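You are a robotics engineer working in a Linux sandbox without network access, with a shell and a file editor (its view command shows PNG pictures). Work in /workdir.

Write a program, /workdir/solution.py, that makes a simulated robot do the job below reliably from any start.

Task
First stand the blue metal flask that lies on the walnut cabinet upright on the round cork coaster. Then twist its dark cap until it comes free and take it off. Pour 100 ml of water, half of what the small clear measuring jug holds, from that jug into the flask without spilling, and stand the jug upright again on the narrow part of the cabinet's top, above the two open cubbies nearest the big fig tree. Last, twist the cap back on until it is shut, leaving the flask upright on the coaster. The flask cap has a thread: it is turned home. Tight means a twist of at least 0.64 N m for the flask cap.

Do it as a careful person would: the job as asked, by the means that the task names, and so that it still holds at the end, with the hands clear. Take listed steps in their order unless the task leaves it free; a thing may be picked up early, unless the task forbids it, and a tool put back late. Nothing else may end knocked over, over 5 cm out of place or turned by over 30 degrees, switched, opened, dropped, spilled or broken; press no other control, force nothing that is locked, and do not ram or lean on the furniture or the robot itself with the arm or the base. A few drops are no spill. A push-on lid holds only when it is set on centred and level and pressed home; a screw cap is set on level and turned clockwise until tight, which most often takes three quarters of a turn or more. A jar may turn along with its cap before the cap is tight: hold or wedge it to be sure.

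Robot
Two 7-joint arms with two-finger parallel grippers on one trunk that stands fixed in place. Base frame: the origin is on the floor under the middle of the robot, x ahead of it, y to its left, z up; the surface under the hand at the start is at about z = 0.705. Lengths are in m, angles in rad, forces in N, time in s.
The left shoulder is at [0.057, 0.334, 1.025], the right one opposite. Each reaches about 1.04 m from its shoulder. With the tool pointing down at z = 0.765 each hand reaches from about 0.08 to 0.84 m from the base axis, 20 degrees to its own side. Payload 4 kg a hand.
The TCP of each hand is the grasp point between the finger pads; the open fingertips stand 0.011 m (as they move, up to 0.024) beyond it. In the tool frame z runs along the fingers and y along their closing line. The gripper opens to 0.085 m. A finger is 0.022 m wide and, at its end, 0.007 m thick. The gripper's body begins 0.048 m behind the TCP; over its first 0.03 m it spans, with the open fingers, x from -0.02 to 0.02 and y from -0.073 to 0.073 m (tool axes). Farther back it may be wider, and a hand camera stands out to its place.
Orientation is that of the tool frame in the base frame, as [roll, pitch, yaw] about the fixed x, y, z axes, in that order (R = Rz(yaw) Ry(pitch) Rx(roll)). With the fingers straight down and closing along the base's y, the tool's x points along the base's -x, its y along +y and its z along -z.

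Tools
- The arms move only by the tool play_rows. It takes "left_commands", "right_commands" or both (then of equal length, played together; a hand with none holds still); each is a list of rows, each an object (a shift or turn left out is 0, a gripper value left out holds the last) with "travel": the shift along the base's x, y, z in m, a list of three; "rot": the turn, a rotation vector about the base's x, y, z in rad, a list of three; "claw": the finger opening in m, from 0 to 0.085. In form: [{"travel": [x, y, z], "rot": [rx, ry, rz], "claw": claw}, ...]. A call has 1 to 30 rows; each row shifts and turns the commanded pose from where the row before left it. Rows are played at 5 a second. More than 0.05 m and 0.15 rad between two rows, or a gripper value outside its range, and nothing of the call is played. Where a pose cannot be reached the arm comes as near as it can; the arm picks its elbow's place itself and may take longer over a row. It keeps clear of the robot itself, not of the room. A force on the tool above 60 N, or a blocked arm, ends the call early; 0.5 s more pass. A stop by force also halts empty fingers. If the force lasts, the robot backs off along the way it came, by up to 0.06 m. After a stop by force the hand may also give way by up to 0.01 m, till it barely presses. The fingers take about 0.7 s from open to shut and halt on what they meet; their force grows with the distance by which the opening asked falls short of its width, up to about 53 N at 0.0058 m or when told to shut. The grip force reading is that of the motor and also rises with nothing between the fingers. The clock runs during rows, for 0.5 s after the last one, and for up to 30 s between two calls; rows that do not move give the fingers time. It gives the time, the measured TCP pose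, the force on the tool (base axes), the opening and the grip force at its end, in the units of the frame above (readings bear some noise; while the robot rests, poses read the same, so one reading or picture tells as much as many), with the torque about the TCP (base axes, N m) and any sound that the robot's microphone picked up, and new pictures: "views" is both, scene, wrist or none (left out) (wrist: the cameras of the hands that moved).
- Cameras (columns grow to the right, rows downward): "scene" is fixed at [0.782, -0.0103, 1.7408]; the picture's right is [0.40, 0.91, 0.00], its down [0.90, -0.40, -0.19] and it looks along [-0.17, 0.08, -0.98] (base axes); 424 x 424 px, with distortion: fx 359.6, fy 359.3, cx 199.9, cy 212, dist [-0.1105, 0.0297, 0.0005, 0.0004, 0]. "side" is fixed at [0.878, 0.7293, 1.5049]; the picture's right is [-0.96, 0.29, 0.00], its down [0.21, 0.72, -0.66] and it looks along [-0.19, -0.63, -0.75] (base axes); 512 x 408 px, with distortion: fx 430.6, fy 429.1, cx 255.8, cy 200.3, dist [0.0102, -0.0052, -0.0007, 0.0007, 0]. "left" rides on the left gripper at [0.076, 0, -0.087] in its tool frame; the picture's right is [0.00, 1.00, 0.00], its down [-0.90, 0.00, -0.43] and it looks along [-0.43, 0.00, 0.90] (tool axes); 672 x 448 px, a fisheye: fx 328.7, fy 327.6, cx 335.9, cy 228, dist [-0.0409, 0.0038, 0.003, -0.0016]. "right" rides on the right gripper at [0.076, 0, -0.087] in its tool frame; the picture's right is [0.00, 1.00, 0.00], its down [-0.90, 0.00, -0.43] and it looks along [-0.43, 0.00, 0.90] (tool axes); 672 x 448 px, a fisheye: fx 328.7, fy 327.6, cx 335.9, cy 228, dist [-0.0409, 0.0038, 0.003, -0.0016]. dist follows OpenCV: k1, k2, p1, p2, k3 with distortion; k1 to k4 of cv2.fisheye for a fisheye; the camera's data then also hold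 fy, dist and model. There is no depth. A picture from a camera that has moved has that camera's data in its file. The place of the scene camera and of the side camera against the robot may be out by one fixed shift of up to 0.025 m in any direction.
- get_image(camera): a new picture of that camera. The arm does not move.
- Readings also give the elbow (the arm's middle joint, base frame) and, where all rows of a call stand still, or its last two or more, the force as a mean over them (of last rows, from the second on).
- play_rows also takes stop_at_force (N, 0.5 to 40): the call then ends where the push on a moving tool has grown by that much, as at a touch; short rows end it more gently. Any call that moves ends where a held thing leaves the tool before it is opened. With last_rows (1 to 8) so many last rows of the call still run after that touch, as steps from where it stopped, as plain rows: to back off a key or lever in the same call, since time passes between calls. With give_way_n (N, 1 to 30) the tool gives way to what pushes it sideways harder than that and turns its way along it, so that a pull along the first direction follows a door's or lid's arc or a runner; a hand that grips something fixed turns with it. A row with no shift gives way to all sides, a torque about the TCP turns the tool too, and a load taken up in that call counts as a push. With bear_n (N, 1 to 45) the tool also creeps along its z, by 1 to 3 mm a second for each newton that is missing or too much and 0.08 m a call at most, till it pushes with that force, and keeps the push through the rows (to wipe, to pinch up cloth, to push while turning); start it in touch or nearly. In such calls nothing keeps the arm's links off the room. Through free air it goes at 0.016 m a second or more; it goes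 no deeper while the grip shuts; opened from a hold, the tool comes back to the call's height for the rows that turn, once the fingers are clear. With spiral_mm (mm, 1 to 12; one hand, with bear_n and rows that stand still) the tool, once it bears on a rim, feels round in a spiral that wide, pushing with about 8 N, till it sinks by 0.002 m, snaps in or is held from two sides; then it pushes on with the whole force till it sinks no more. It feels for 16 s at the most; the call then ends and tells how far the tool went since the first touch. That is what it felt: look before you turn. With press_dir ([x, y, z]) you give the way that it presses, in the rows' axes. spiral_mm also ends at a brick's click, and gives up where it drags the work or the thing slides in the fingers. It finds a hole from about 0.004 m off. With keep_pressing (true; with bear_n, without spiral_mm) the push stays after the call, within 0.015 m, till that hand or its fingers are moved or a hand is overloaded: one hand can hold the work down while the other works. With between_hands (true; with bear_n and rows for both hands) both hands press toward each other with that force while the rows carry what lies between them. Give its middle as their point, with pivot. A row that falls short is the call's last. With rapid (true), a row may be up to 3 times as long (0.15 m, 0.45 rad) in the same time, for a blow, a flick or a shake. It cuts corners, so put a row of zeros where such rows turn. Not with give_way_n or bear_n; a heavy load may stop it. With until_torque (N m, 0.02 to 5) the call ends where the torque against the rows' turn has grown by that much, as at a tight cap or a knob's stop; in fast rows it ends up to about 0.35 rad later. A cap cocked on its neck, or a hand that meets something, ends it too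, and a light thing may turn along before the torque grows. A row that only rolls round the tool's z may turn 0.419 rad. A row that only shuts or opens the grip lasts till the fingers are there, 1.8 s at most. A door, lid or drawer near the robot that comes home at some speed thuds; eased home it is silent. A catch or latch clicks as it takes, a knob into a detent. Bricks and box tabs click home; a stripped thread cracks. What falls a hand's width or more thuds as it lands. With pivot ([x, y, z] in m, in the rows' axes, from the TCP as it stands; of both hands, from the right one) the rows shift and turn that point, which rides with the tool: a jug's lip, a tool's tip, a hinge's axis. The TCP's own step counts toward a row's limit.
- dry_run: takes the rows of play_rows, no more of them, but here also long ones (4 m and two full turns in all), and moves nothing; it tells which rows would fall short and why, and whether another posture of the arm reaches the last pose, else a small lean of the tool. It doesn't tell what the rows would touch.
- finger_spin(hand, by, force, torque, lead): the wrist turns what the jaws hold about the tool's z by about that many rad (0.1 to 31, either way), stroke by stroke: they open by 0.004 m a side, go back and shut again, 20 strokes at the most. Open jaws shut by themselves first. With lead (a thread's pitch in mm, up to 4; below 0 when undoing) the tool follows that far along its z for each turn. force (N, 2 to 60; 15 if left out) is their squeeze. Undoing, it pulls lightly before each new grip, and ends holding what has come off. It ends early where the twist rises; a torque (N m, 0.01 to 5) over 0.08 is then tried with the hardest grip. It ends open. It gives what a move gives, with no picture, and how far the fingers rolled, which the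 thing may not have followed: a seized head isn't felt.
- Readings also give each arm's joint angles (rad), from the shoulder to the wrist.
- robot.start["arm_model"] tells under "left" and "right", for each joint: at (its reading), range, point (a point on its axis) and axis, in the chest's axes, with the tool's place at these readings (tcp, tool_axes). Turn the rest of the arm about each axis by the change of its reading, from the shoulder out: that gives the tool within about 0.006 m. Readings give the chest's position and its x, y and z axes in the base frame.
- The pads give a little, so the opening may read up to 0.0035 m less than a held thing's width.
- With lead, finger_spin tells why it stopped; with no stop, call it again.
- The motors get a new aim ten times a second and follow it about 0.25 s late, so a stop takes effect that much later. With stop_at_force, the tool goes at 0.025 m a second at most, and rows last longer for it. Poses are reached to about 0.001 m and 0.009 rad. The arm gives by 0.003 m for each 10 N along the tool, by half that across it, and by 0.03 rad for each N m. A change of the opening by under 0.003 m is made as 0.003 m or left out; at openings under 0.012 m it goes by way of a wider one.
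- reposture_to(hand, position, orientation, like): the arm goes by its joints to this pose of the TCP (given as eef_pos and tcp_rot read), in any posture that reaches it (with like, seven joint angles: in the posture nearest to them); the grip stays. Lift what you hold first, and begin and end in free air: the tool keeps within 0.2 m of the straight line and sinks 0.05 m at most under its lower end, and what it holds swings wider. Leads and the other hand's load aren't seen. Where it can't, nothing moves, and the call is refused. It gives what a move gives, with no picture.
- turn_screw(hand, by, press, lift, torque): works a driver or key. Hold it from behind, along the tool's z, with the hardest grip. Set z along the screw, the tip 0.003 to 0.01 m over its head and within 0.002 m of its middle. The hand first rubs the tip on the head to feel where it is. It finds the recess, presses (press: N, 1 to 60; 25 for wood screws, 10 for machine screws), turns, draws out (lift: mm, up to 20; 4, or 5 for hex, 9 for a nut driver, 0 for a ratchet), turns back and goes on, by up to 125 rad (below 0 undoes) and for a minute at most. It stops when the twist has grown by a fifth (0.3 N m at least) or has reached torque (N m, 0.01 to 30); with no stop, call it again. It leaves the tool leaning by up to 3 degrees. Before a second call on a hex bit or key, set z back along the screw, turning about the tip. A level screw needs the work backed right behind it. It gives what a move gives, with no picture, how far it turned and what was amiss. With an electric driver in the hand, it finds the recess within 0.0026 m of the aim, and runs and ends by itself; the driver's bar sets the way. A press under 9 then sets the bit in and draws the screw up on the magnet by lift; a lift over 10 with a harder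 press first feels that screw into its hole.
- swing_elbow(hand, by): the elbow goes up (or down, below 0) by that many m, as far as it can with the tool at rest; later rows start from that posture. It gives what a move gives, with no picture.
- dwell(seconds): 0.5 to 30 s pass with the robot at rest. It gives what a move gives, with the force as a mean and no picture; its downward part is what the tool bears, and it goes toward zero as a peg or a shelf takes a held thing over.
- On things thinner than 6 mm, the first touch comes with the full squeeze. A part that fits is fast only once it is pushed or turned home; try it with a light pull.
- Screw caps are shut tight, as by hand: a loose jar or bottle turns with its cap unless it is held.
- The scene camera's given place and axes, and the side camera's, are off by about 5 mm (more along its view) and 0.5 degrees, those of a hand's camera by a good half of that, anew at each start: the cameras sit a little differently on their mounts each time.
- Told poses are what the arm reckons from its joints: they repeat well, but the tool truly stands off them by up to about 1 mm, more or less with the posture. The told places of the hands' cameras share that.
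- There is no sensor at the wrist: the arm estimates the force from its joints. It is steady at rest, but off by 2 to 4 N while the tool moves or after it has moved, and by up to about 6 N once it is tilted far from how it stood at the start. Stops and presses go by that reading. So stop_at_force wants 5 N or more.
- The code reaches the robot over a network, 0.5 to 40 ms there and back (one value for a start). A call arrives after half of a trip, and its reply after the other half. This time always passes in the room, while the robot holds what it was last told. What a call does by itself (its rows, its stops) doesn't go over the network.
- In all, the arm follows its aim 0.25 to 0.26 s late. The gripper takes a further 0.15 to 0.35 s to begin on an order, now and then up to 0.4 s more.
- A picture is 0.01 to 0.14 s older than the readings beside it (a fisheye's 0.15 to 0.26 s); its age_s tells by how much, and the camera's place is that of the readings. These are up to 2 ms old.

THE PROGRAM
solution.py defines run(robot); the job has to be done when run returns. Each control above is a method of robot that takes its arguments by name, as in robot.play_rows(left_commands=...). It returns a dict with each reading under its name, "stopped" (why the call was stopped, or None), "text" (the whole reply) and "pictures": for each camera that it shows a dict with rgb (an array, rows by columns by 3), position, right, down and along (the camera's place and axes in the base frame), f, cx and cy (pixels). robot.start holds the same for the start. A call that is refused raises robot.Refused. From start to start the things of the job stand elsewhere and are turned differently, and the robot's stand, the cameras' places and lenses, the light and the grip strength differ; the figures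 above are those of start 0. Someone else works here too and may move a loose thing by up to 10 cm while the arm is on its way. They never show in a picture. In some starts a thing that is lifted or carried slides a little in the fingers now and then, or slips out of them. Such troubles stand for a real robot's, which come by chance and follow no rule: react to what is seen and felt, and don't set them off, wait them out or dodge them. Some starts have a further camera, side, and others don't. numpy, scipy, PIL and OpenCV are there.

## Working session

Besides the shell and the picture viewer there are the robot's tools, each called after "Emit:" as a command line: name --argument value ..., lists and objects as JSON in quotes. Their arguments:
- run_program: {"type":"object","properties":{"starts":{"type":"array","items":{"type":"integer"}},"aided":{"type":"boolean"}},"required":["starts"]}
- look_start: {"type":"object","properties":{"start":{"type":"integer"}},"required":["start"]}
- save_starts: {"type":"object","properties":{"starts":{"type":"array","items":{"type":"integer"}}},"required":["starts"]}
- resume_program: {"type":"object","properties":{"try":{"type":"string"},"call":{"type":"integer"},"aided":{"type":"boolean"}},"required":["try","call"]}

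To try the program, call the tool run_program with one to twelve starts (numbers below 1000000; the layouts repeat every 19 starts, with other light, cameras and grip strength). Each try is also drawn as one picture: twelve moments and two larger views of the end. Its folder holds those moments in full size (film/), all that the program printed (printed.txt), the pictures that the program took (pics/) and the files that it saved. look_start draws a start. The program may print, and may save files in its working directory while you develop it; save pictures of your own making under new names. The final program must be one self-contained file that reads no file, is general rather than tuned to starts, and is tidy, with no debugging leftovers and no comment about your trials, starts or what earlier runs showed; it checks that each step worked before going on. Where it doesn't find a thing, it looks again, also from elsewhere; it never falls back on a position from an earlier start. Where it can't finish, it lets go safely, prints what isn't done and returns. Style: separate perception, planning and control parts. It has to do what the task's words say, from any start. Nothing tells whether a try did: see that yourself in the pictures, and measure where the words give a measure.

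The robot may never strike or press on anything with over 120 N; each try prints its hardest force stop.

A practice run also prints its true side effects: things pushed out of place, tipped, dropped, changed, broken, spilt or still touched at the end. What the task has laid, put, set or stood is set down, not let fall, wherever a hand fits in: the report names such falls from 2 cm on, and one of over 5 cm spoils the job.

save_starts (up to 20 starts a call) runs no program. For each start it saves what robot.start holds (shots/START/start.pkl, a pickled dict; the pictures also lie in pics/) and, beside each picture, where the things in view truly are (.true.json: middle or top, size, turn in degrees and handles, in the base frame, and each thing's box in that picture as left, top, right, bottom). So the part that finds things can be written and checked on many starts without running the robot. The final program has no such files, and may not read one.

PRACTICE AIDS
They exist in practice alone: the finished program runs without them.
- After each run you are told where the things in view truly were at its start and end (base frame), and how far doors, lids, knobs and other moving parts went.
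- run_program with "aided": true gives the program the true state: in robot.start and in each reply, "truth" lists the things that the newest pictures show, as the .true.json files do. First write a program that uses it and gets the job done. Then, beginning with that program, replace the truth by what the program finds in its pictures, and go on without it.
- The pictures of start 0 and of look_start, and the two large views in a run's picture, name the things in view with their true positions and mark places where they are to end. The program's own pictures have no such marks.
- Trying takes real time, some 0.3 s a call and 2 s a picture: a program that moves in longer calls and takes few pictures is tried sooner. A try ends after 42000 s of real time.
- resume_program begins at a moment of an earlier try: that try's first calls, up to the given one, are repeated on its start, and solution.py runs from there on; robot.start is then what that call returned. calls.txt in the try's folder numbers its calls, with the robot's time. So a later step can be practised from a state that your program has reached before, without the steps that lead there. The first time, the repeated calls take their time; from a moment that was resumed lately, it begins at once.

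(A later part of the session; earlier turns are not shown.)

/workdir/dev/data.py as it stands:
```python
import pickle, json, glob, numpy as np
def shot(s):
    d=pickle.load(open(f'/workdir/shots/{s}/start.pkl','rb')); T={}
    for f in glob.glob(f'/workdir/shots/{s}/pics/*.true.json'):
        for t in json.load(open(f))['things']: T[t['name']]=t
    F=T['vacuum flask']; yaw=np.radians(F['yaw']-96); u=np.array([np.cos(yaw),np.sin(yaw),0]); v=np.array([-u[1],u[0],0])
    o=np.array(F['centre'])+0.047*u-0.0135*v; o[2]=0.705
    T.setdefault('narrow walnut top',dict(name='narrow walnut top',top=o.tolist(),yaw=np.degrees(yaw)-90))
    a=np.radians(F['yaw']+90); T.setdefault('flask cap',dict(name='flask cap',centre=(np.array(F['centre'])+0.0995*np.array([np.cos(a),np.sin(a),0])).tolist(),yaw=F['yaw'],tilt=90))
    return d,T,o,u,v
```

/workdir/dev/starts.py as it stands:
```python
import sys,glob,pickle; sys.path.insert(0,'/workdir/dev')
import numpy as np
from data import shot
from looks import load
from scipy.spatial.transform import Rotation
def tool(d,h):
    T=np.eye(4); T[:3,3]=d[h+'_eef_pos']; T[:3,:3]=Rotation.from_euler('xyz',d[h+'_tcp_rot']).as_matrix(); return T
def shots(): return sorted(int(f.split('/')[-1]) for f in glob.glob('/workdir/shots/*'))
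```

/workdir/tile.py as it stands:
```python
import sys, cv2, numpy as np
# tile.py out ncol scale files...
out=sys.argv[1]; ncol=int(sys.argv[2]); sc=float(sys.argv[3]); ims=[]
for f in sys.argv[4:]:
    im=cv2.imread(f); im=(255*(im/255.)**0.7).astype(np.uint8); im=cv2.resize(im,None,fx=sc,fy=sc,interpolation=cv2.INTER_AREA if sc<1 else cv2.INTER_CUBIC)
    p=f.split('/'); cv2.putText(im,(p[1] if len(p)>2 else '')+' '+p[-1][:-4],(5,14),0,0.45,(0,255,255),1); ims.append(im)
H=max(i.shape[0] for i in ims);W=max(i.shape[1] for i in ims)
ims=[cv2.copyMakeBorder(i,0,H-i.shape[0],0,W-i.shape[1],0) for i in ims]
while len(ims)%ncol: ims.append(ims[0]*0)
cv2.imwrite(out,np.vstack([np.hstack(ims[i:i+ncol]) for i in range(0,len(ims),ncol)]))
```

```bash
cd /workdir; cat src/50_job*
```

```text
# ----------------------------------------------------------------------------------------------
# The job
# ----------------------------------------------------------------------------------------------

POUR_ML, LEEWAY_ML, GAUGE_ML = 100.0, 12.0, 8.0
LEAD, THREAD = 0.004 / (2 * np.pi), rad(450)
TIGHT_NM = 1.1


class Job(Crew):
    """The steps of the job. The worker holds the flask and pours; the twister sees to the cap."""

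    STEPS, TROUBLES = 45, 12

    def __init__(self, robot):
        super().__init__(robot)
        self.worker = self.twister = None
        self.shared = self.shut = False
        self.filled, self.poured, self.pourings = None, 0.0, 0
        self.unscrewed = 0.0

    def run(self):
        troubles, upset = 0, False
        for _ in range(self.STEPS):
            try:
                step = self.survey if self.world is None else self.recover if upset else self.next_step()
                if step is None:
                    break
                step()
                upset = False
            except Exception as trouble:
                print(f"Trouble: {trouble}.")
                troubles, upset = troubles + 1, True
                if troubles == self.TROUBLES:
                    break

    def next_step(self):
        """What is to be done next, as things stand now."""
        self.glance()
        if self.filled is None:
            return self.measure_fill
        if not self.shared:
            return self.share_out
        if not self.on_coaster():
            return self.stand_flask
        if not self.has_water():
            return self.open_flask if self.world.capped else self.pour
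        if not self.jug_is_away():
            return self.move_jug_away
        return None if self.shut else self.shut_flask

    def on_coaster(self):
        flask = self.world.flask
        return flask is not None and not lies(flask) and span(flask[:3, 3], self.world.seat) < 0.013

    def has_water(self):
        return self.poured > POUR_ML - LEEWAY_ML or self.pourings > 2

    def jug_is_away(self):
        return self.world.jug is not None and self.world.cabinet.margin(self.world.jug[:3, 3], True) > JUG_RIM_R

    def undone(self):
        seen = self.world is not None and self.world.coaster is not None
        done = {"stand the flask on the coaster": seen and self.on_coaster(),
                "take off its cap": seen and (self.pourings or not self.world.capped),
                "pour 100 ml into it": abs(self.poured - POUR_ML) < LEEWAY_ML,
                "stand the jug on the narrow top": self.pourings and self.jug_is_away(),
                "shut the flask again": self.shut}
        return [part for part, is_done in done.items() if not is_done]

    def clear_hands(self):
        """Sets down what the hands hold and takes them away from the things."""
        arms = sorted(self.arms.values(), key=lambda arm: arm is self.worker)
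        with contextlib.suppress(Trouble):
            self.unload(arms[0])
        for arm in arms[::-1]:
            self.unload(arm)
        for arm in arms:
            self.stand_by(arm)

    def recover(self):
        self.clear_hands()
        for thing in ("flask", "jug"):
            self.find(thing, *self.arms.values())
        self.sees("scene", "coaster")
        if self.world.cap is None and not lies(self.world.flask) and self.unscrewed > THREAD / 2:
            self.world.capped = self.eyes.capped(self.world, HANDS)
        for thing in ("jug", "flask"):
            self.look_closely(thing)
        self.shared = False
        if not self.world.capped:
            self.bring_cap_back()

    def wind_down(self):
        for _ in range(2):
                if self.world is not None and self.world.coaster is not None:
                    self.clear_hands()
                break
        if self.undone():
            print(f"Not done: {'; '.join(self.undone())}.")

    # Survey, and who does what

    def survey(self):
        cabinet = self.eyes.cabinet()
        if cabinet is None:
            for arm in self.arms.values():
                arm.move([shifted(arm.aim, (-0.05, 0.0, 0.04))], FREE)
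            raise Trouble("the cabinet is not to be seen")
        self.world = World(cabinet)
        try:
            for thing in [thing for thing in ("coaster", "flask", "jug") if not self.sees("scene", thing)]:
                self.search(thing)
            for thing in ("jug", "flask"):
                self.look_closely(thing)
            self.eyes.refine(self.world)
        except Trouble:
            self.world = None
            raise

    def twist_plans(self, world, worker, elsewhere=True):
        """Ways for one hand to hold the flask, on the coaster if possible, that let the other get at the cap."""
        holding, chain = Planner(worker.chain, world), self.partner(worker).chain
        for station in [None, *self.shared_spots(world)] if elsewhere else [None]:
            plans = []
            for hold in best_routes(worker.chain, holding.holds(station), near=worker.q, enough=5):
                bodies = arm_bodies(worker.chain, hold.postures[-1], hold.grip.width)
                twisting = Planner(chain, world.but(flask=hold.goal), bodies)
                twists = best_routes(chain, twisting.twists(CAP_GRIPS), enough=4)
                takes = twisting.cap_takes(twist.grip for twist in twists)
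                if twists and (world.cap is None or best_routes(chain, takes, enough=1)):
                    hold.score += twists[0].score
                    plans.append(hold)
            if plans:
                return ranked(plans)
        return []

    def share_out(self):
        """Picks the worker, and moves the jug first if it is in the way or the worker cannot pour from it there."""
        stood = self.world.but(flask=standing(self.world.seat), capped=True, cap=None)
        middle = (self.world.seat + self.world.jug[:3, 3]) / 2
        arms = sorted(self.nearest(middle), key=lambda arm: arm is not self.worker)
        for elsewhere, worker in itertools.product((False, True), arms):
            self.worker, self.twister, self.shared = worker, self.partner(worker), True
            pourer = Planner(worker.chain, stood.but(capped=False))
            has_room = self.twist_plans(stood, worker, elsewhere)
            if has_room and (self.has_water() or best(pourer.pours(), 1)):
                return
            can_wait = has_room and best(pourer.stagings(pourer), 1)

            def stagings(planner):
                return [move for move in itertools.islice(planner.stagings(pourer), 3)
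                        if self.twist_plans(stood.but(jug=move.goal), worker, elsewhere)
                        and not (can_wait and self.bars_flask(move.goal))]
            if not self.has_water() and (arm := self.ablest(stagings)):
                return self.stage_jug(arm, stagings)
            if can_wait:
                return
        self.shared = False
        raise Trouble("the things are out of reach")

    def bars_flask(self, jug):
        """Whether, with the jug in this place, no hand could bring the flask straight onto the coaster."""
        moves = (Planner(arm.chain, self.world.but(jug=jug)).flask_moves(self.world.seat) for arm in self.arms.values())
        return not self.on_coaster() and not best(itertools.chain(*moves), 1)

    def stage_jug(self, arm, stagings):
        """Stands the jug where the worker can take it by the handle and pour; stagings(planner) offers the routes."""
        route = self.take(arm, "jug", lambda: ranked(stagings(self.planner(arm)), 3))
        self.carry(arm, [route.goal], "a better place for the jug")
        self.find("jug", arm)

    # The flask

    def shared_spots(self, world):
        """Free spots for the flask, those that are handy for both arms first."""
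        spots = Planner(self.worker.chain, world).free_spots("flask", 0.07)
        awkward = np.max([np.abs(span(spots, arm.chain.shoulder) - 0.7) for arm in self.arms.values()], 0)
        return list(spots[np.argsort(awkward)[:8]])

    def stand_flask(self):
        if arm := self.ablest(lambda planner: planner.flask_moves(self.world.seat), self.twister):
            self.raise_flask(arm, self.world.seat)
            return self.onto_coaster(arm)
        self.pass_flask_on()

    def pass_flask_on(self):
        """Where no arm reaches both the flask and the coaster, one stands the flask where the other gets at it."""
        for spot, arm in itertools.product(self.shared_spots(self.world), self.arms.values()):
            giver = Planner(arm.chain, self.world)
            taker = Planner(self.partner(arm).chain, self.world.but(flask=standing(spot)))
            if best(giver.flask_moves(spot), 1) and best(taker.flask_moves(self.world.seat), 1):
                self.raise_flask(arm, spot)
                self.carry(arm, [spot], "a place that both hands reach")
                return self.find("flask", arm)
        raise Trouble("the flask is out of reach")

    def raise_flask(self, arm, spot):
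        """Takes the flask and, if it lies, swings it upright over this spot."""
        self.stand_by(self.partner(arm))
        self.take(arm, "flask", lambda: ranked(self.planner(arm).flask_moves(spot)))
        if lies(arm.held):
            self.turn_over(arm, self.planner(arm).stand_ups(arm.grip, arm.held, spot), LOADED)

    def onto_coaster(self, arm):
        self.glance()
        self.sees(self.partner(arm).hand, "coaster")
        self.carry(arm, [self.world.seat], "the coaster")
        self.find("flask", arm)
        self.sees(arm.hand, "coaster")

    def hold_flask(self):
        """The worker grips the flask, and takes it to where the twister can work if that is not the coaster."""
        worker = self.worker
        self.stand_by(self.twister)
        route = self.take(worker, "flask", lambda: self.twist_plans(self.world, worker))
        if len(route.legs) > 1:
            self.carry(worker, [route.goal], "a place that both hands reach", leave=False)
        self.world.flask = settled("flask", worker.held, self.world)

    def leave_flask(self):
        """The twister makes way, and the worker lets go of the flask on the coaster."""
        self.stand_by(self.twister)
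        if span(self.world.flask[:3, 3], self.world.seat) > COASTER_R:
            self.world.flask = None
            self.onto_coaster(self.worker)
        else:
            self.worker.let_go()
            self.find("flask", self.worker)
            self.sees(self.worker.hand, "coaster")

    # The cap

    def twist_routes(self, grips):
        """The worker never stands quite as it was planned, and may use up some of the margin."""
        planner = self.planner(self.twister)
        planner.bodies = planner.bodies - [0, 0, 0, 0.008]
        return best_routes(self.twister.chain, planner.twists(grips), near=self.twister.q)

    def reach_cap_on_flask(self):
        """Brings the twister's fingers about the cap; gives the flask's foot and the yaws of the strokes."""
        twister = self.twister
        route = self.travel_to(twister, self.twist_routes(CAP_GRIPS), "the cap")
        twister.claw(FULL_OPEN)
        self.sees(twister.hand, "flask")
        foot = self.world.flask[:3, 3]
        twister.enter(route.grip, cap_seat(standing(foot + self.cap_rise(), route.yaws[0])) @ route.grip.tool)
        return foot, route.yaws

    def cap_rise(self):
        return LEAD * np.clip(self.unscrewed, 0, THREAD) * UP

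    def grip_cap(self):
        if not self.twister.close():
            raise Trouble("the cap is not on the flask")

    def cap_is_loose(self):
        """Pulls the cap a little, and sees whether the flask in the other hand comes along."""
        twister, rest, apart = self.twister, self.twister.aim, self.twister.pose[2, 3] - self.worker.pose[2, 3]
        twister.go([shifted(rest, 0.008 * UP)], CREEP)
        if twister.pose[2, 3] - self.worker.pose[2, 3] - apart > 0.0058:
            return True
        twister.go([rest], CREEP)
        return False

    def unscrew(self, foot, yaws):
        """Turns the cap, stroke by stroke, until it comes free, and stands it on the top."""
        twister, (low, high) = self.twister, yaws
        for _ in range(int(3 * THREAD / (high - low))):
            self.grip_cap()
            twister.swing(foot + self.cap_rise(), (low, high), LEAD * (high - low), 0.13)
            self.unscrewed += high - low
            if self.unscrewed > 0.6 * THREAD and self.cap_is_loose():
                break
            twister.release()
            twister.swing(foot + self.cap_rise(), (high, low), 0.0, 0.14)
        else:
            raise Trouble("the cap does not come off")
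        self.world.capped, self.unscrewed, twister.taken_from = False, THREAD, None
        self.take_cap_away(foot, (high, low))

    def cap_over(self, foot, height, yaw):
        """The twister's pose that holds the cap this high over its seat."""
        return cap_seat(standing(foot + height * UP, yaw)) @ self.twister.grip.tool

    def take_cap_away(self, foot, yaws):
        """Lifts the cap, makes sure that it hangs clear of the neck, and stands it on the top."""
        twister = self.twister
        twister.move([self.cap_over(foot, 0.05, yaws[0])], NEAR)
        twister.swing(foot + 0.05 * UP, yaws, 0.0, 0.14)
        self.track(twister)
        twister.move([self.cap_over(foot, 0.05, yaws[1])], NEAR)
        puts = self.planner(twister).cap_puts(twister.grip, twister.held)
        route = self.travel_to(twister, best_routes(twister.chain, puts, near=twister.q, enough=12), "put the cap down")
        twister.move(route.legs[0].keys[1:-1], LEVEL)
        self.set_down(twister, route.goal)
        twister.let_go()
        self.find("cap", twister)

    def right_cap(self):
        """Turns a cap that has come to lie on its side or on its top until it stands upright; tells if it does."""
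        for _ in range(4):
            self.look_closely("cap")
            if stands(self.world.cap) or not (arm := self.ablest(Planner.cap_turns, self.twister)):
                break
            goal = self.take(arm, "cap", lambda: ranked(self.planner(arm).cap_turns())).goal
            self.turn_over(arm, self.planner(arm).turnovers(arm.grip, arm.held, [(0.0, goal)]), LEVEL)
            self.set_down(arm, goal)
            arm.let_go()
        return stands(self.world.cap)

    def bring_cap_back(self):
        """Stands a cap that has strayed upright on a spot that is handy for the twister, if a hand can get at it."""
        with contextlib.suppress(Trouble):
            self.find("cap", *self.arms.values())
        if self.world.cap is None or not self.right_cap():
            return
        spots = self.planner(self.twister).cap_spots()
        if span(self.world.cap[:3, 3], spots[0]) < 0.1:
            return
        for arm in (self.twister, self.worker):
            if best(self.planner(arm).cap_moves(spots), 1):
                self.take(arm, "cap", lambda: ranked(self.planner(arm).cap_moves(spots), 4))
                self.carry(arm, spots, "a place for the cap")
                return self.find("cap", arm)

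    def open_flask(self):
        self.hold_flask()
        self.unscrew(*self.reach_cap_on_flask())
        self.leave_flask()

    def fetch_cap(self):
        """Takes the cap from the top to beside the flask's neck; gives the yaws of the strokes."""
        twister = self.twister
        grips = [route.grip for route in self.twist_routes(CAP_GRIPS)]
        grips = sorted(set(grips), key=grips.index)
        for _ in range(4):
            self.take(twister, "cap",
                      lambda: best_routes(twister.chain, self.planner(twister).cap_takes(grips), near=twister.q))
            twister.move([shifted(twister.aim, 0.1 * UP)], LEVEL)
            self.track(twister)
            if not twister.grip.has_slid:
                break
            self.unload(twister)
            self.find("cap", twister)
        else:
            raise Trouble("the cap keeps sliding in the fingers")
        routes = [route.reversed() for route in self.twist_routes([twister.grip])]
        return self.travel_to(twister, routes, "the flask").yaws

    def set_cap_on(self, foot, yaws):
        """Lowers the cap over the neck, feeling for it if it meets the rim; tells whether it sits on the thread."""
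        twister, (low, high) = self.twister, yaws

        def sits():
            return twister.held[2, 3] < cap_seat(standing(foot + self.cap_rise()))[2, 3] + 0.007
        self.track(twister)
        twister.move([self.cap_over(foot, 0.05, low)], LEVEL)
        twister.swing(foot + 0.05 * UP, (low, high), 0.0, 0.14)
        self.track(twister)
        if twister.grip.has_slid:
            return False
        twister.move([self.cap_over(foot, 0.03, high)], NEAR)
        twister.lower(self.cap_over(foot, LEAD * THREAD - 0.003, high), 8)
        if not sits():
            twister.feel_for_hole()
        return sits()

    def screw(self, foot, yaws):
        """Turns the cap, which the twister holds at the end of a stroke, until two strokes in a row stop."""
        twister, (low, high), stops = self.twister, yaws, 0
        while stops < 2:
            if self.unscrewed < -2 * THREAD:
                raise Trouble("the cap does not get tight")
            limit = TIGHT_NM if self.unscrewed > -0.3 * THREAD else 0.75 * TIGHT_NM
            start = foot + self.cap_rise() - 0.001 * UP
            drop = LEAD * np.clip(self.unscrewed, 0, high - low)
            stopped = twister.swing(start, (high, low), -drop, 0.08, until_torque=limit)
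            yaw = high - wrap(high - bearing(twister.held[:3, 0]))
            self.unscrewed -= high - yaw
            stops = (stops + 1 if high - yaw < rad(25) else 1) if stopped else 0
            twister.release()
            twister.swing(foot + self.cap_rise(), (yaw, high if stops < 2 else low), 0.0, 0.14)
            if stops < 2:
                self.grip_cap()

    def shut_flask(self):
        twister = self.twister
        if not self.world.capped:
            self.find("cap")
        self.hold_flask()
        if self.world.capped:
            foot, yaws = self.reach_cap_on_flask()
            twister.swing(foot + self.cap_rise(), yaws, 0.0, 0.14)
            self.grip_cap()
        for attempt in itertools.count():
            if self.world.capped:
                self.screw(foot, yaws)
                if self.unscrewed < 0.5 * THREAD:
                    break
                print("The cap got stiff too soon and is taken off again.")
                self.unscrew(foot, yaws)
            if attempt == 4:
                raise Trouble("the cap does not go on")
            yaws = self.fetch_cap()
            self.sees(twister.hand, "flask")
            foot = self.world.flask[:3, 3]
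            self.world.capped = self.set_cap_on(foot, yaws)
            if not self.world.capped:
                self.take_cap_away(foot, yaws[::-1])
        self.shut = True
        twister.let_go()
        self.leave_flask()

    # The water

    def measure_fill(self):
        """The jug is said to hold twice the amount to pour; a clearly different reading overrules that."""
        self.filled = 2 * POUR_ML
        seen = self.gauge()
        if seen and abs(seen - self.filled) > GAUGE_ML:
            self.filled = seen

    def pour(self):
        worker, twister = self.worker, self.twister
        if not best(self.planner(worker).pours(), 1):
            return self.stage_jug(worker, lambda planner: planner.stagings(planner))
        self.take(worker, "jug", lambda: ranked(self.planner(worker).pours(), 24))
        self.lift(worker)
        route = self.onward(worker, self.planner(worker).tilts(worker.grip, worker.held), "pour")
        swept = arm_bodies(worker.chain, route.postures[::3], FULL_OPEN, worker.grip)
        target = apply(self.world.flask, MOUTH_H * UP) - 0.03 * level(route.azimuth)
        self.look_at(twister, target, (0.28, 0.34, 0.42, 0.52), (50, 40, 60, 30), rad(35), swept)
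        self.watch_flask()
        worker.move(route.legs[0].keys[1:], LEVEL)
        self.tip(route.azimuth)
        self.put_jug_away(worker)

    def watch_flask(self):
        before = self.world.flask
        if not self.sees(self.twister.hand, "flask"):
            self.sees("scene", "flask")
        if differs(before, self.world.flask, 0.012, 0.5):
            raise Trouble("the flask is no longer where it was")

    def tip(self, azimuth):
        """Tips the jug till it keeps no more than it is to keep, waits for the stream to end, and rights it."""
        worker = self.worker

        def keys(*tilts):
            return [pouring_pose(self.world.flask, azimuth, tilt) @ worker.grip.tool for tilt in tilts]
        to_keep = self.filled - POUR_ML
        steepest, brim = tilt_keeping(to_keep), tilt_keeping(self.filled - self.poured) - rad(4)
        self.track(worker)
        worker.move(keys(0, rad(20), rad(40), POUR_READY), LEVEL)
        try:
            self.watch_flask()
            self.track(worker)
            worker.move(keys(POUR_READY), NEAR)
            self.pourings += 1
            rows = paced([worker.aim, *keys(brim)], LEVEL) + paced(keys(brim, steepest), POURING)
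            if worker.play(rows):
                raise Trouble("the jug met something while it poured")
            worker.check_arrival(0.015, 0.08)
            worker.wait(2.5)
            self.poured, self.eyes.water = POUR_ML, height_of(to_keep)
        finally:
            if worker.grip:
                worker.go(keys(POUR_READY, rad(40), rad(20), 0), LEVEL)

    def put_jug_away(self, arm):
        def leaves_room(route):
            return self.twist_plans(self.world.but(jug=route.goal), self.worker, False)
        self.carry(arm, self.planner(arm).jug_spots(), "the narrow top", enough=20, suits=leaves_room)
        self.find("jug", arm)
        left = self.gauge()
        if left:
            self.poured = self.filled - left

    def move_jug_away(self):
        for arm in self.nearest(self.world.jug[:3, 3]):
            if best(self.planner(arm).jug_moves(), 1):
                self.take(arm, "jug", lambda: ranked(self.planner(arm).jug_moves(), 4))
                return self.put_jug_away(arm)
        raise Trouble("the jug is out of reach")


def run(robot):
    job = Job(robot)
    try:
        job.run()
    finally:
        job.wind_down()
```

```bash
cd /workdir; ls runs/029_start1030 runs/029_start1029; cat runs/029_start1030/printed.txt; cat dev/t_1029.py; cat dev/pl.py; cat dev/t_trk.py
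```

```text
runs/029_start1029:
calls.txt
film
film.png
pics
printed.txt
solution.py

runs/029_start1030:
calls.txt
film
film.png
pics
printed.txt
solution.py
exec(open('/workdir/dev/pl.py').read())
import json
from PIL import Image
run='runs/029_start1029/pics/'
def pic(n):
    p=json.load(open(run+n+'.json')); p['rgb']=np.array(Image.open(run+n+'.png').convert('RGB')); p.setdefault('f',p.get('fx')); return p
mount=mount_of(pic('000_left')); ims=[]
r=Replay('runs/028_start1010',31); ims.append(draw(r.eyes.views(['left'],r.world,'flask')[0],lambda e:flask_edges(e,True,False),r.arms['left'].held,3))
arm=r.arms['left']; g=STAND_GRIPS[0]; arm.grip=g; r.eyes.mounts['left']=mount
for n in ('073_left','076_left','081_left'):
    p=pic(n); arm.pose=told(p)@inverse(CAMERA_MOUNT); arm.q=arm.chain.solve(arm.q[None],arm.pose,10)[0][0]; r.eyes.pictures={'left':p}
    fits=[]; F=r.eyes.fit
    r.eyes.fit=lambda *a,**k:(fits.append(F(*a,**k)),fits[-1])[1]
    seen=r.eyes.track('flask',r.world,arm,['left']); r.eyes.fit=F
    for f in fits: print(n,'score %.2f n%d ev %.1f'%(f.score,f.count,f.evidence),'clears',clears_hand('flask',f.pose,arm.pose),'tcp in flask',apply(inverse(f.pose),arm.pose[:3,3]).round(3),'lean %.1f'%np.degrees(lean(f.pose)),'*'*(f.pose is seen))
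    v=r.eyes.views(['left'],r.world,'flask')[0]; ims.append(draw(v,lambda e:flask_edges(e,True,False),seen,3))
    if n=='073_left': ims.append(draw(v,lambda e:flask_edges(e,True,False),fits[0].pose,3))
    arm.grip=arm.grip.slid_to(inverse(seen)@arm.pose)
Image.fromarray(np.vstack([np.hstack(ims[:2]),np.hstack(ims[2:4])])).save('v/a.png')
"""loads the program's parts for offline work"""
import sys,glob,os; sys.path.insert(0,'/workdir/dev')
for f in sorted(glob.glob('/workdir/src/[0-9]*.py')): exec(compile(open(f).read(),f,'exec'))
from starts import tool,shots
from data import shot
from looks import load,all_looks
from sheet import sheet
import time,pickle
np.set_printoptions(precision=4,suppress=True,linewidth=220)
def told(p): return pose(p['position'],Rotation.from_matrix(np.array([p['right'],p['down'],p['along']]).T).as_matrix())
def unproject(v,uv):
    uv=np.asarray(uv,float); xy=(uv-v.centre)/v.focal; rd=np.linalg.norm(xy,axis=-1); th=rd.copy()
    for _ in range(15): th=rd/np.polyval([*v.dist[::-1],1],th**2)
    return np.concatenate([xy*(np.sin(th)/rd)[...,None],np.cos(th)[...,None]],-1)@v.place[:3,:3].T
def draw(view,shape,T,k=1,box=None,img=None,col=(255,255,0),ticks=False):
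    o=Outline(view,shape,T[None]); 
    im=cv2.resize(np.clip(view.rgb,0,255).astype(np.uint8),None,fx=k,fy=k,interpolation=cv2.INTER_CUBIC) if img is None else img
    r=np.tanh(o.responses(np.array([-.5,0,.5]),1.5)[0].max(-1))
    for p,n,s,q in zip(o.pixels[0],o.normals[0],o.shown[0],r):
        if not np.isfinite(p).all(): continue
        c=tuple(int(x) for x in np.rint((p+.5)*k-.5))
        cv2.circle(im,c,0 if k<2 else 1,(col if q>0.5 else (255,0,0)) if s else (0,0,255),-1)
        if ticks: cv2.line(im,c,tuple(int(x) for x in c+n*5),(255,0,255))
    if box:
        P=o.pixels[0]*k; c=(P.min(0)+P.max(0))/2; x0,y0=np.clip(c-np.array(box)/2,0,np.maximum(np.array(im.shape[1::-1])-box,0)).astype(int); im=im[y0:y0+box[1],x0:x0+box[0]]
    return im
MOUNT=pose(CAMERA_AT,np.column_stack([[0,1,0],np.cross(CAMERA_ALONG,[0,1,0]),CAMERA_ALONG]))
import functools
def mount_of(p):
    f=Fit([View(p,MOUNT)],lambda x:(finger_edges,nudged(np.eye(4),x,MOUNT)),[.002,.002,.0035]+[.004]*3)
    return inverse(f.pose)@MOUNT
@functools.cache
def mounts(run):
    d=load(run+'/look000.pkl'); return {h:mount_of(d['pics'][h]) for h in HANDS}
def hview(f,h,d=None):
    d=d or load(f); return View(d['pics'][h],d['arms'][h]['pose']@mounts(os.path.dirname(f))[h])
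_src=open('/workdir/dev/aided.py').read(); exec(_src[_src.index('NAMES='):_src.index('class Spy')]); exec(_src[_src.index('def true_pose'):_src.index('class Eyes')])
def ortho(v,T,ex,ey,o,w,h,res,gain=2.2,step=0.01):
    a=np.arange(w[0],w[1],res); b=np.arange(h[1],h[0],-res)
    P=np.asarray(o,float)+a[None,:,None]*np.asarray(ex)+b[:,None,None]*np.asarray(ey)
    im=np.clip(v.colours(v.project(P@T[:3,:3].T+T[:3,3]))*gain,0,255).astype(np.uint8).copy()
    for x in np.arange(np.ceil(w[0]/step)*step,w[1],step):
        i=int(round((x-w[0])/res))
        if round(x*1000)%20==0: cv2.putText(im,'%d'%round(x*1000),(i-10,im.shape[0]-4),0,0.35,(255,255,0))
        for y in np.arange(np.ceil(h[0]/step)*step,h[1],step):
            j=int(round((h[1]-y)/res)); cv2.circle(im,(i,j),0,(255,255,0),-1)
            if x<w[0]+step: cv2.putText(im,'%d'%round(y*1000),(2,j+3),0,0.35,(255,255,0))
    return im
class Replay:
    """eyes, arms and world as they were at a logged look"""
    def __init__(s,run,k):
        s.d=d=load('%s/look%03d.pkl'%(run,k)); d0=load(run+'/look000.pkl'); s.start=dict(d0['start'],pictures=d0['pics']); s.arms={}
        s.arms.update({h:Arm(s,h,s.arms) for h in HANDS}); s.eyes=e=Eyes.__new__(Eyes); e.robot,e.arms,e.water,e.scene,e.mounts,e.taken_at=s,s.arms,d['water'],d['scene'],d['mounts'],0
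        e.pictures=dict(d['pics']) if k else d0['pics']; s.T=d['truth']; s.cam=d['hand']
        for h,a in s.arms.items():
            x=d['arms'][h]; a.pose,a.q,a.opening=x['pose'],x['q'],x['opening']; a.grip=x['grip'] and Grip(x['grip'][0],x['grip'][1],0.08,0.06)
        if d['world']: s.world=World(Cabinet(standing(d['world']['cabinet'][0],bearing(d['world']['cabinet'][1])))); s.world.__dict__.update({k:v for k,v in d['world'].items() if k!='cabinet'})
def job_at(run,k,n=None):
    """a Job in the state of look k, with the arms as they were after call n"""
    import re
    r=Replay(run,k); j=Job.__new__(Job); j.arms,j.eyes,j.world=r.arms,r.eyes,r.world
    f=run+'/log.txt' if os.path.exists(run+'/log.txt') else run+'/printed.txt'
    for m in re.finditer(r'#(\d+) t\S+ \w+ (\w) n.*? o([\d.]+) .*? q(\[.*?\])',open(f).read()):
        if n and int(m[1])<=n:
            a=j.arms['left' if m[2]=='l' else 'right']; a.q=np.array(eval(m[4])); a.pose=a.chain.forward(a.q[None])[0][0]; a.opening=float(m[3])
    for a in j.arms.values(): a.aim=a.pose
    return j
from t_loc import *
CEN=dict(jug=(-0.0145,0,0.0725),cap=(0,0,0.0205),flask=(0,0,0.1015)); NM=dict(jug='measuring jug',cap='flask cap',flask='vacuum flask')
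def terr(th,P,t,Tt):
    if P is None: return 'None'
    s='%s dt%.1f'%(np.round(1000*(apply(P,CEN[th])-np.array(t['centre']))@Tt[:3,:3]).astype(int).tolist(),np.degrees(lean(P))-t['tilt'])
    return s+(' dy%.0f'%np.degrees(wrap(bearing(-P[:3,0])-rad(t['yaw']))) if th=='jug' else '')
if __name__=='__main__':
  want=sys.argv[1]
  for f in sorted(glob.glob('/workdir/runs/01[234]_start*/look*.pkl')):
    d=load(f)
    if d['tag']!='track '+want: continue
    e,W,T=setup(f,d); th=want; arm=e.arms[d['hand']]; t=T[NM[th]]
    if th=='flask': W.flask=None
    out='%s %s t%d blind %s'%(f[14:-4],d['hand'][0],t['tilt'],terr(th,arm.held,t,arm.pose))
    for cams in ([d['hand']],[h for h in HANDS if h in d['pics']]):
        t0=time.time(); e.track(th,W,arm,cams); r=e.last; out+=' | %s %.2f n%d e%s'%(terr(th,r.pose,t,arm.pose),r.score,r.count,(r.errors[[0,2,4]]*[1e3,1e3,57]).round(1).tolist())
    print(out,'%.1fs'%(time.time()-t0),flush=True)
```

View /workdir/runs/029_start1030/film.png

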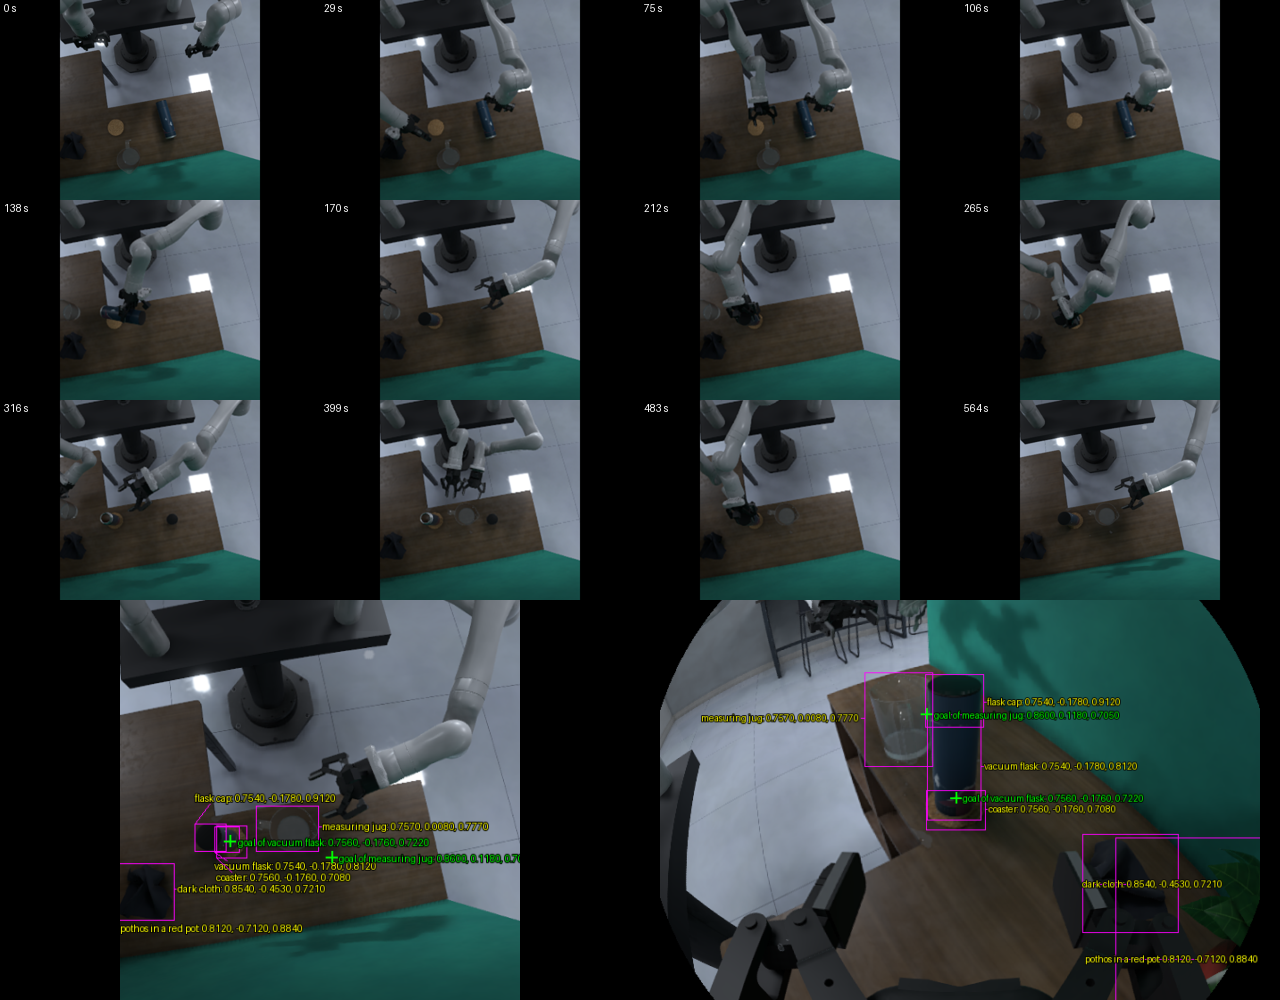

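```bash
cd /workdir; sed -n 1,75p runs/029_start1030/calls.txt | cut -c1-150; ls runs/029_start1030/pics | grep png | head -50 | tr '\n' ' '
```

```text
1 8.8 s play_rows
2 9.8 s dwell
3 9.8 s get_image
4 12.2 s play_rows
5 13.3 s dwell
6 13.3 s get_image
7 13.5 s get_image
8 13.5 s get_image
9 19.9 s play_rows
10 20.8 s play_rows
11 21.8 s dwell
12 21.8 s get_image
13 29.1 s play_rows
14 33.4 s play_rows
15 34.3 s play_rows
16 35.3 s dwell
17 35.3 s get_image
18 35.5 s get_image
19 67.0 s play_rows
20 70.9 s reposture_to
21 74.6 s reposture_to
22 75.9 s play_rows
23 76.9 s dwell
24 76.9 s get_image
25 80.2 s play_rows
26 81.5 s play_rows
27 83.2 s play_rows
28 84.2 s dwell
29 84.2 s get_image
30 84.2 s get_image
31 92.9 s play_rows
32 93.9 s dwell
33 93.9 s get_image
34 93.9 s get_image
35 97.4 s play_rows
36 100.7 s play_rows
37 101.8 s dwell
38 101.8 s get_image
39 101.8 s get_image
40 106.0 s play_rows
41 108.6 s play_rows
42 109.6 s dwell
43 109.6 s get_image
44 109.7 s get_image
45 113.7 s play_rows
46 120.0 s reposture_to
47 124.5 s reposture_to
48 125.6 s dwell
49 125.6 s get_image
50 128.7 s play_rows
51 130.6 s play_rows
52 137.7 s play_rows
53 140.8 s play_rows
54 141.8 s dwell
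55 141.8 s get_image
56 143.2 s get_image
57 143.2 s get_image
58 145.1 s play_rows
59 146.1 s dwell
60 146.1 s get_image
61 149.0 s play_rows
62 152.3 s play_rows
63 153.3 s dwell
64 153.3 s get_image
65 156.1 s play_rows
66 158.6 s play_rows
67 159.6 s dwell
68 159.7 s get_image
69 159.8 s get_image
70 163.8 s play_rows
71 170.0 s reposture_to
72 172.2 s reposture_to
73 175.9 s reposture_to
74 177.4 s play_rows
75 178.5 s play_rows
000_left.png 000_right.png 000_scene.png 000_side.png 004_right.png 007_left.png 008_scene.png 009_right.png 014_right.png 021_right.png 022_scene.png 030_right.png 036_left.png 037_right.png 041_left.png 042_right.png 047_left.png 048_right.png 053_right.png 054_scene.png 060_left.png 068_scene.png 069_right.png 070_left.png 073_left.png 078_left.png 082_left.png 083_scene.png 094_right.png 099_left.png 144_left.png 149_left.png 154_left.png 158_left.png 165_right.png 166_scene.png 170_right.png 175_left.png 176_right.png 180_left.png 183_left.png 184_right.png 187_left.png 188_right.png 195_left.png 196_right.png 203_left.png 204_right.png 209_left.png 210_right.png 
```

```bash
cd /workdir; P=runs/029_start1030/pics; python3 tile.py v/a.png 4 0.6 $P/022_scene.png $P/021_right.png $P/030_right.png $P/036_left.png $P/037_right.png $P/041_left.png $P/047_left.png $P/054_scene.png
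```

```text
(no output)
```

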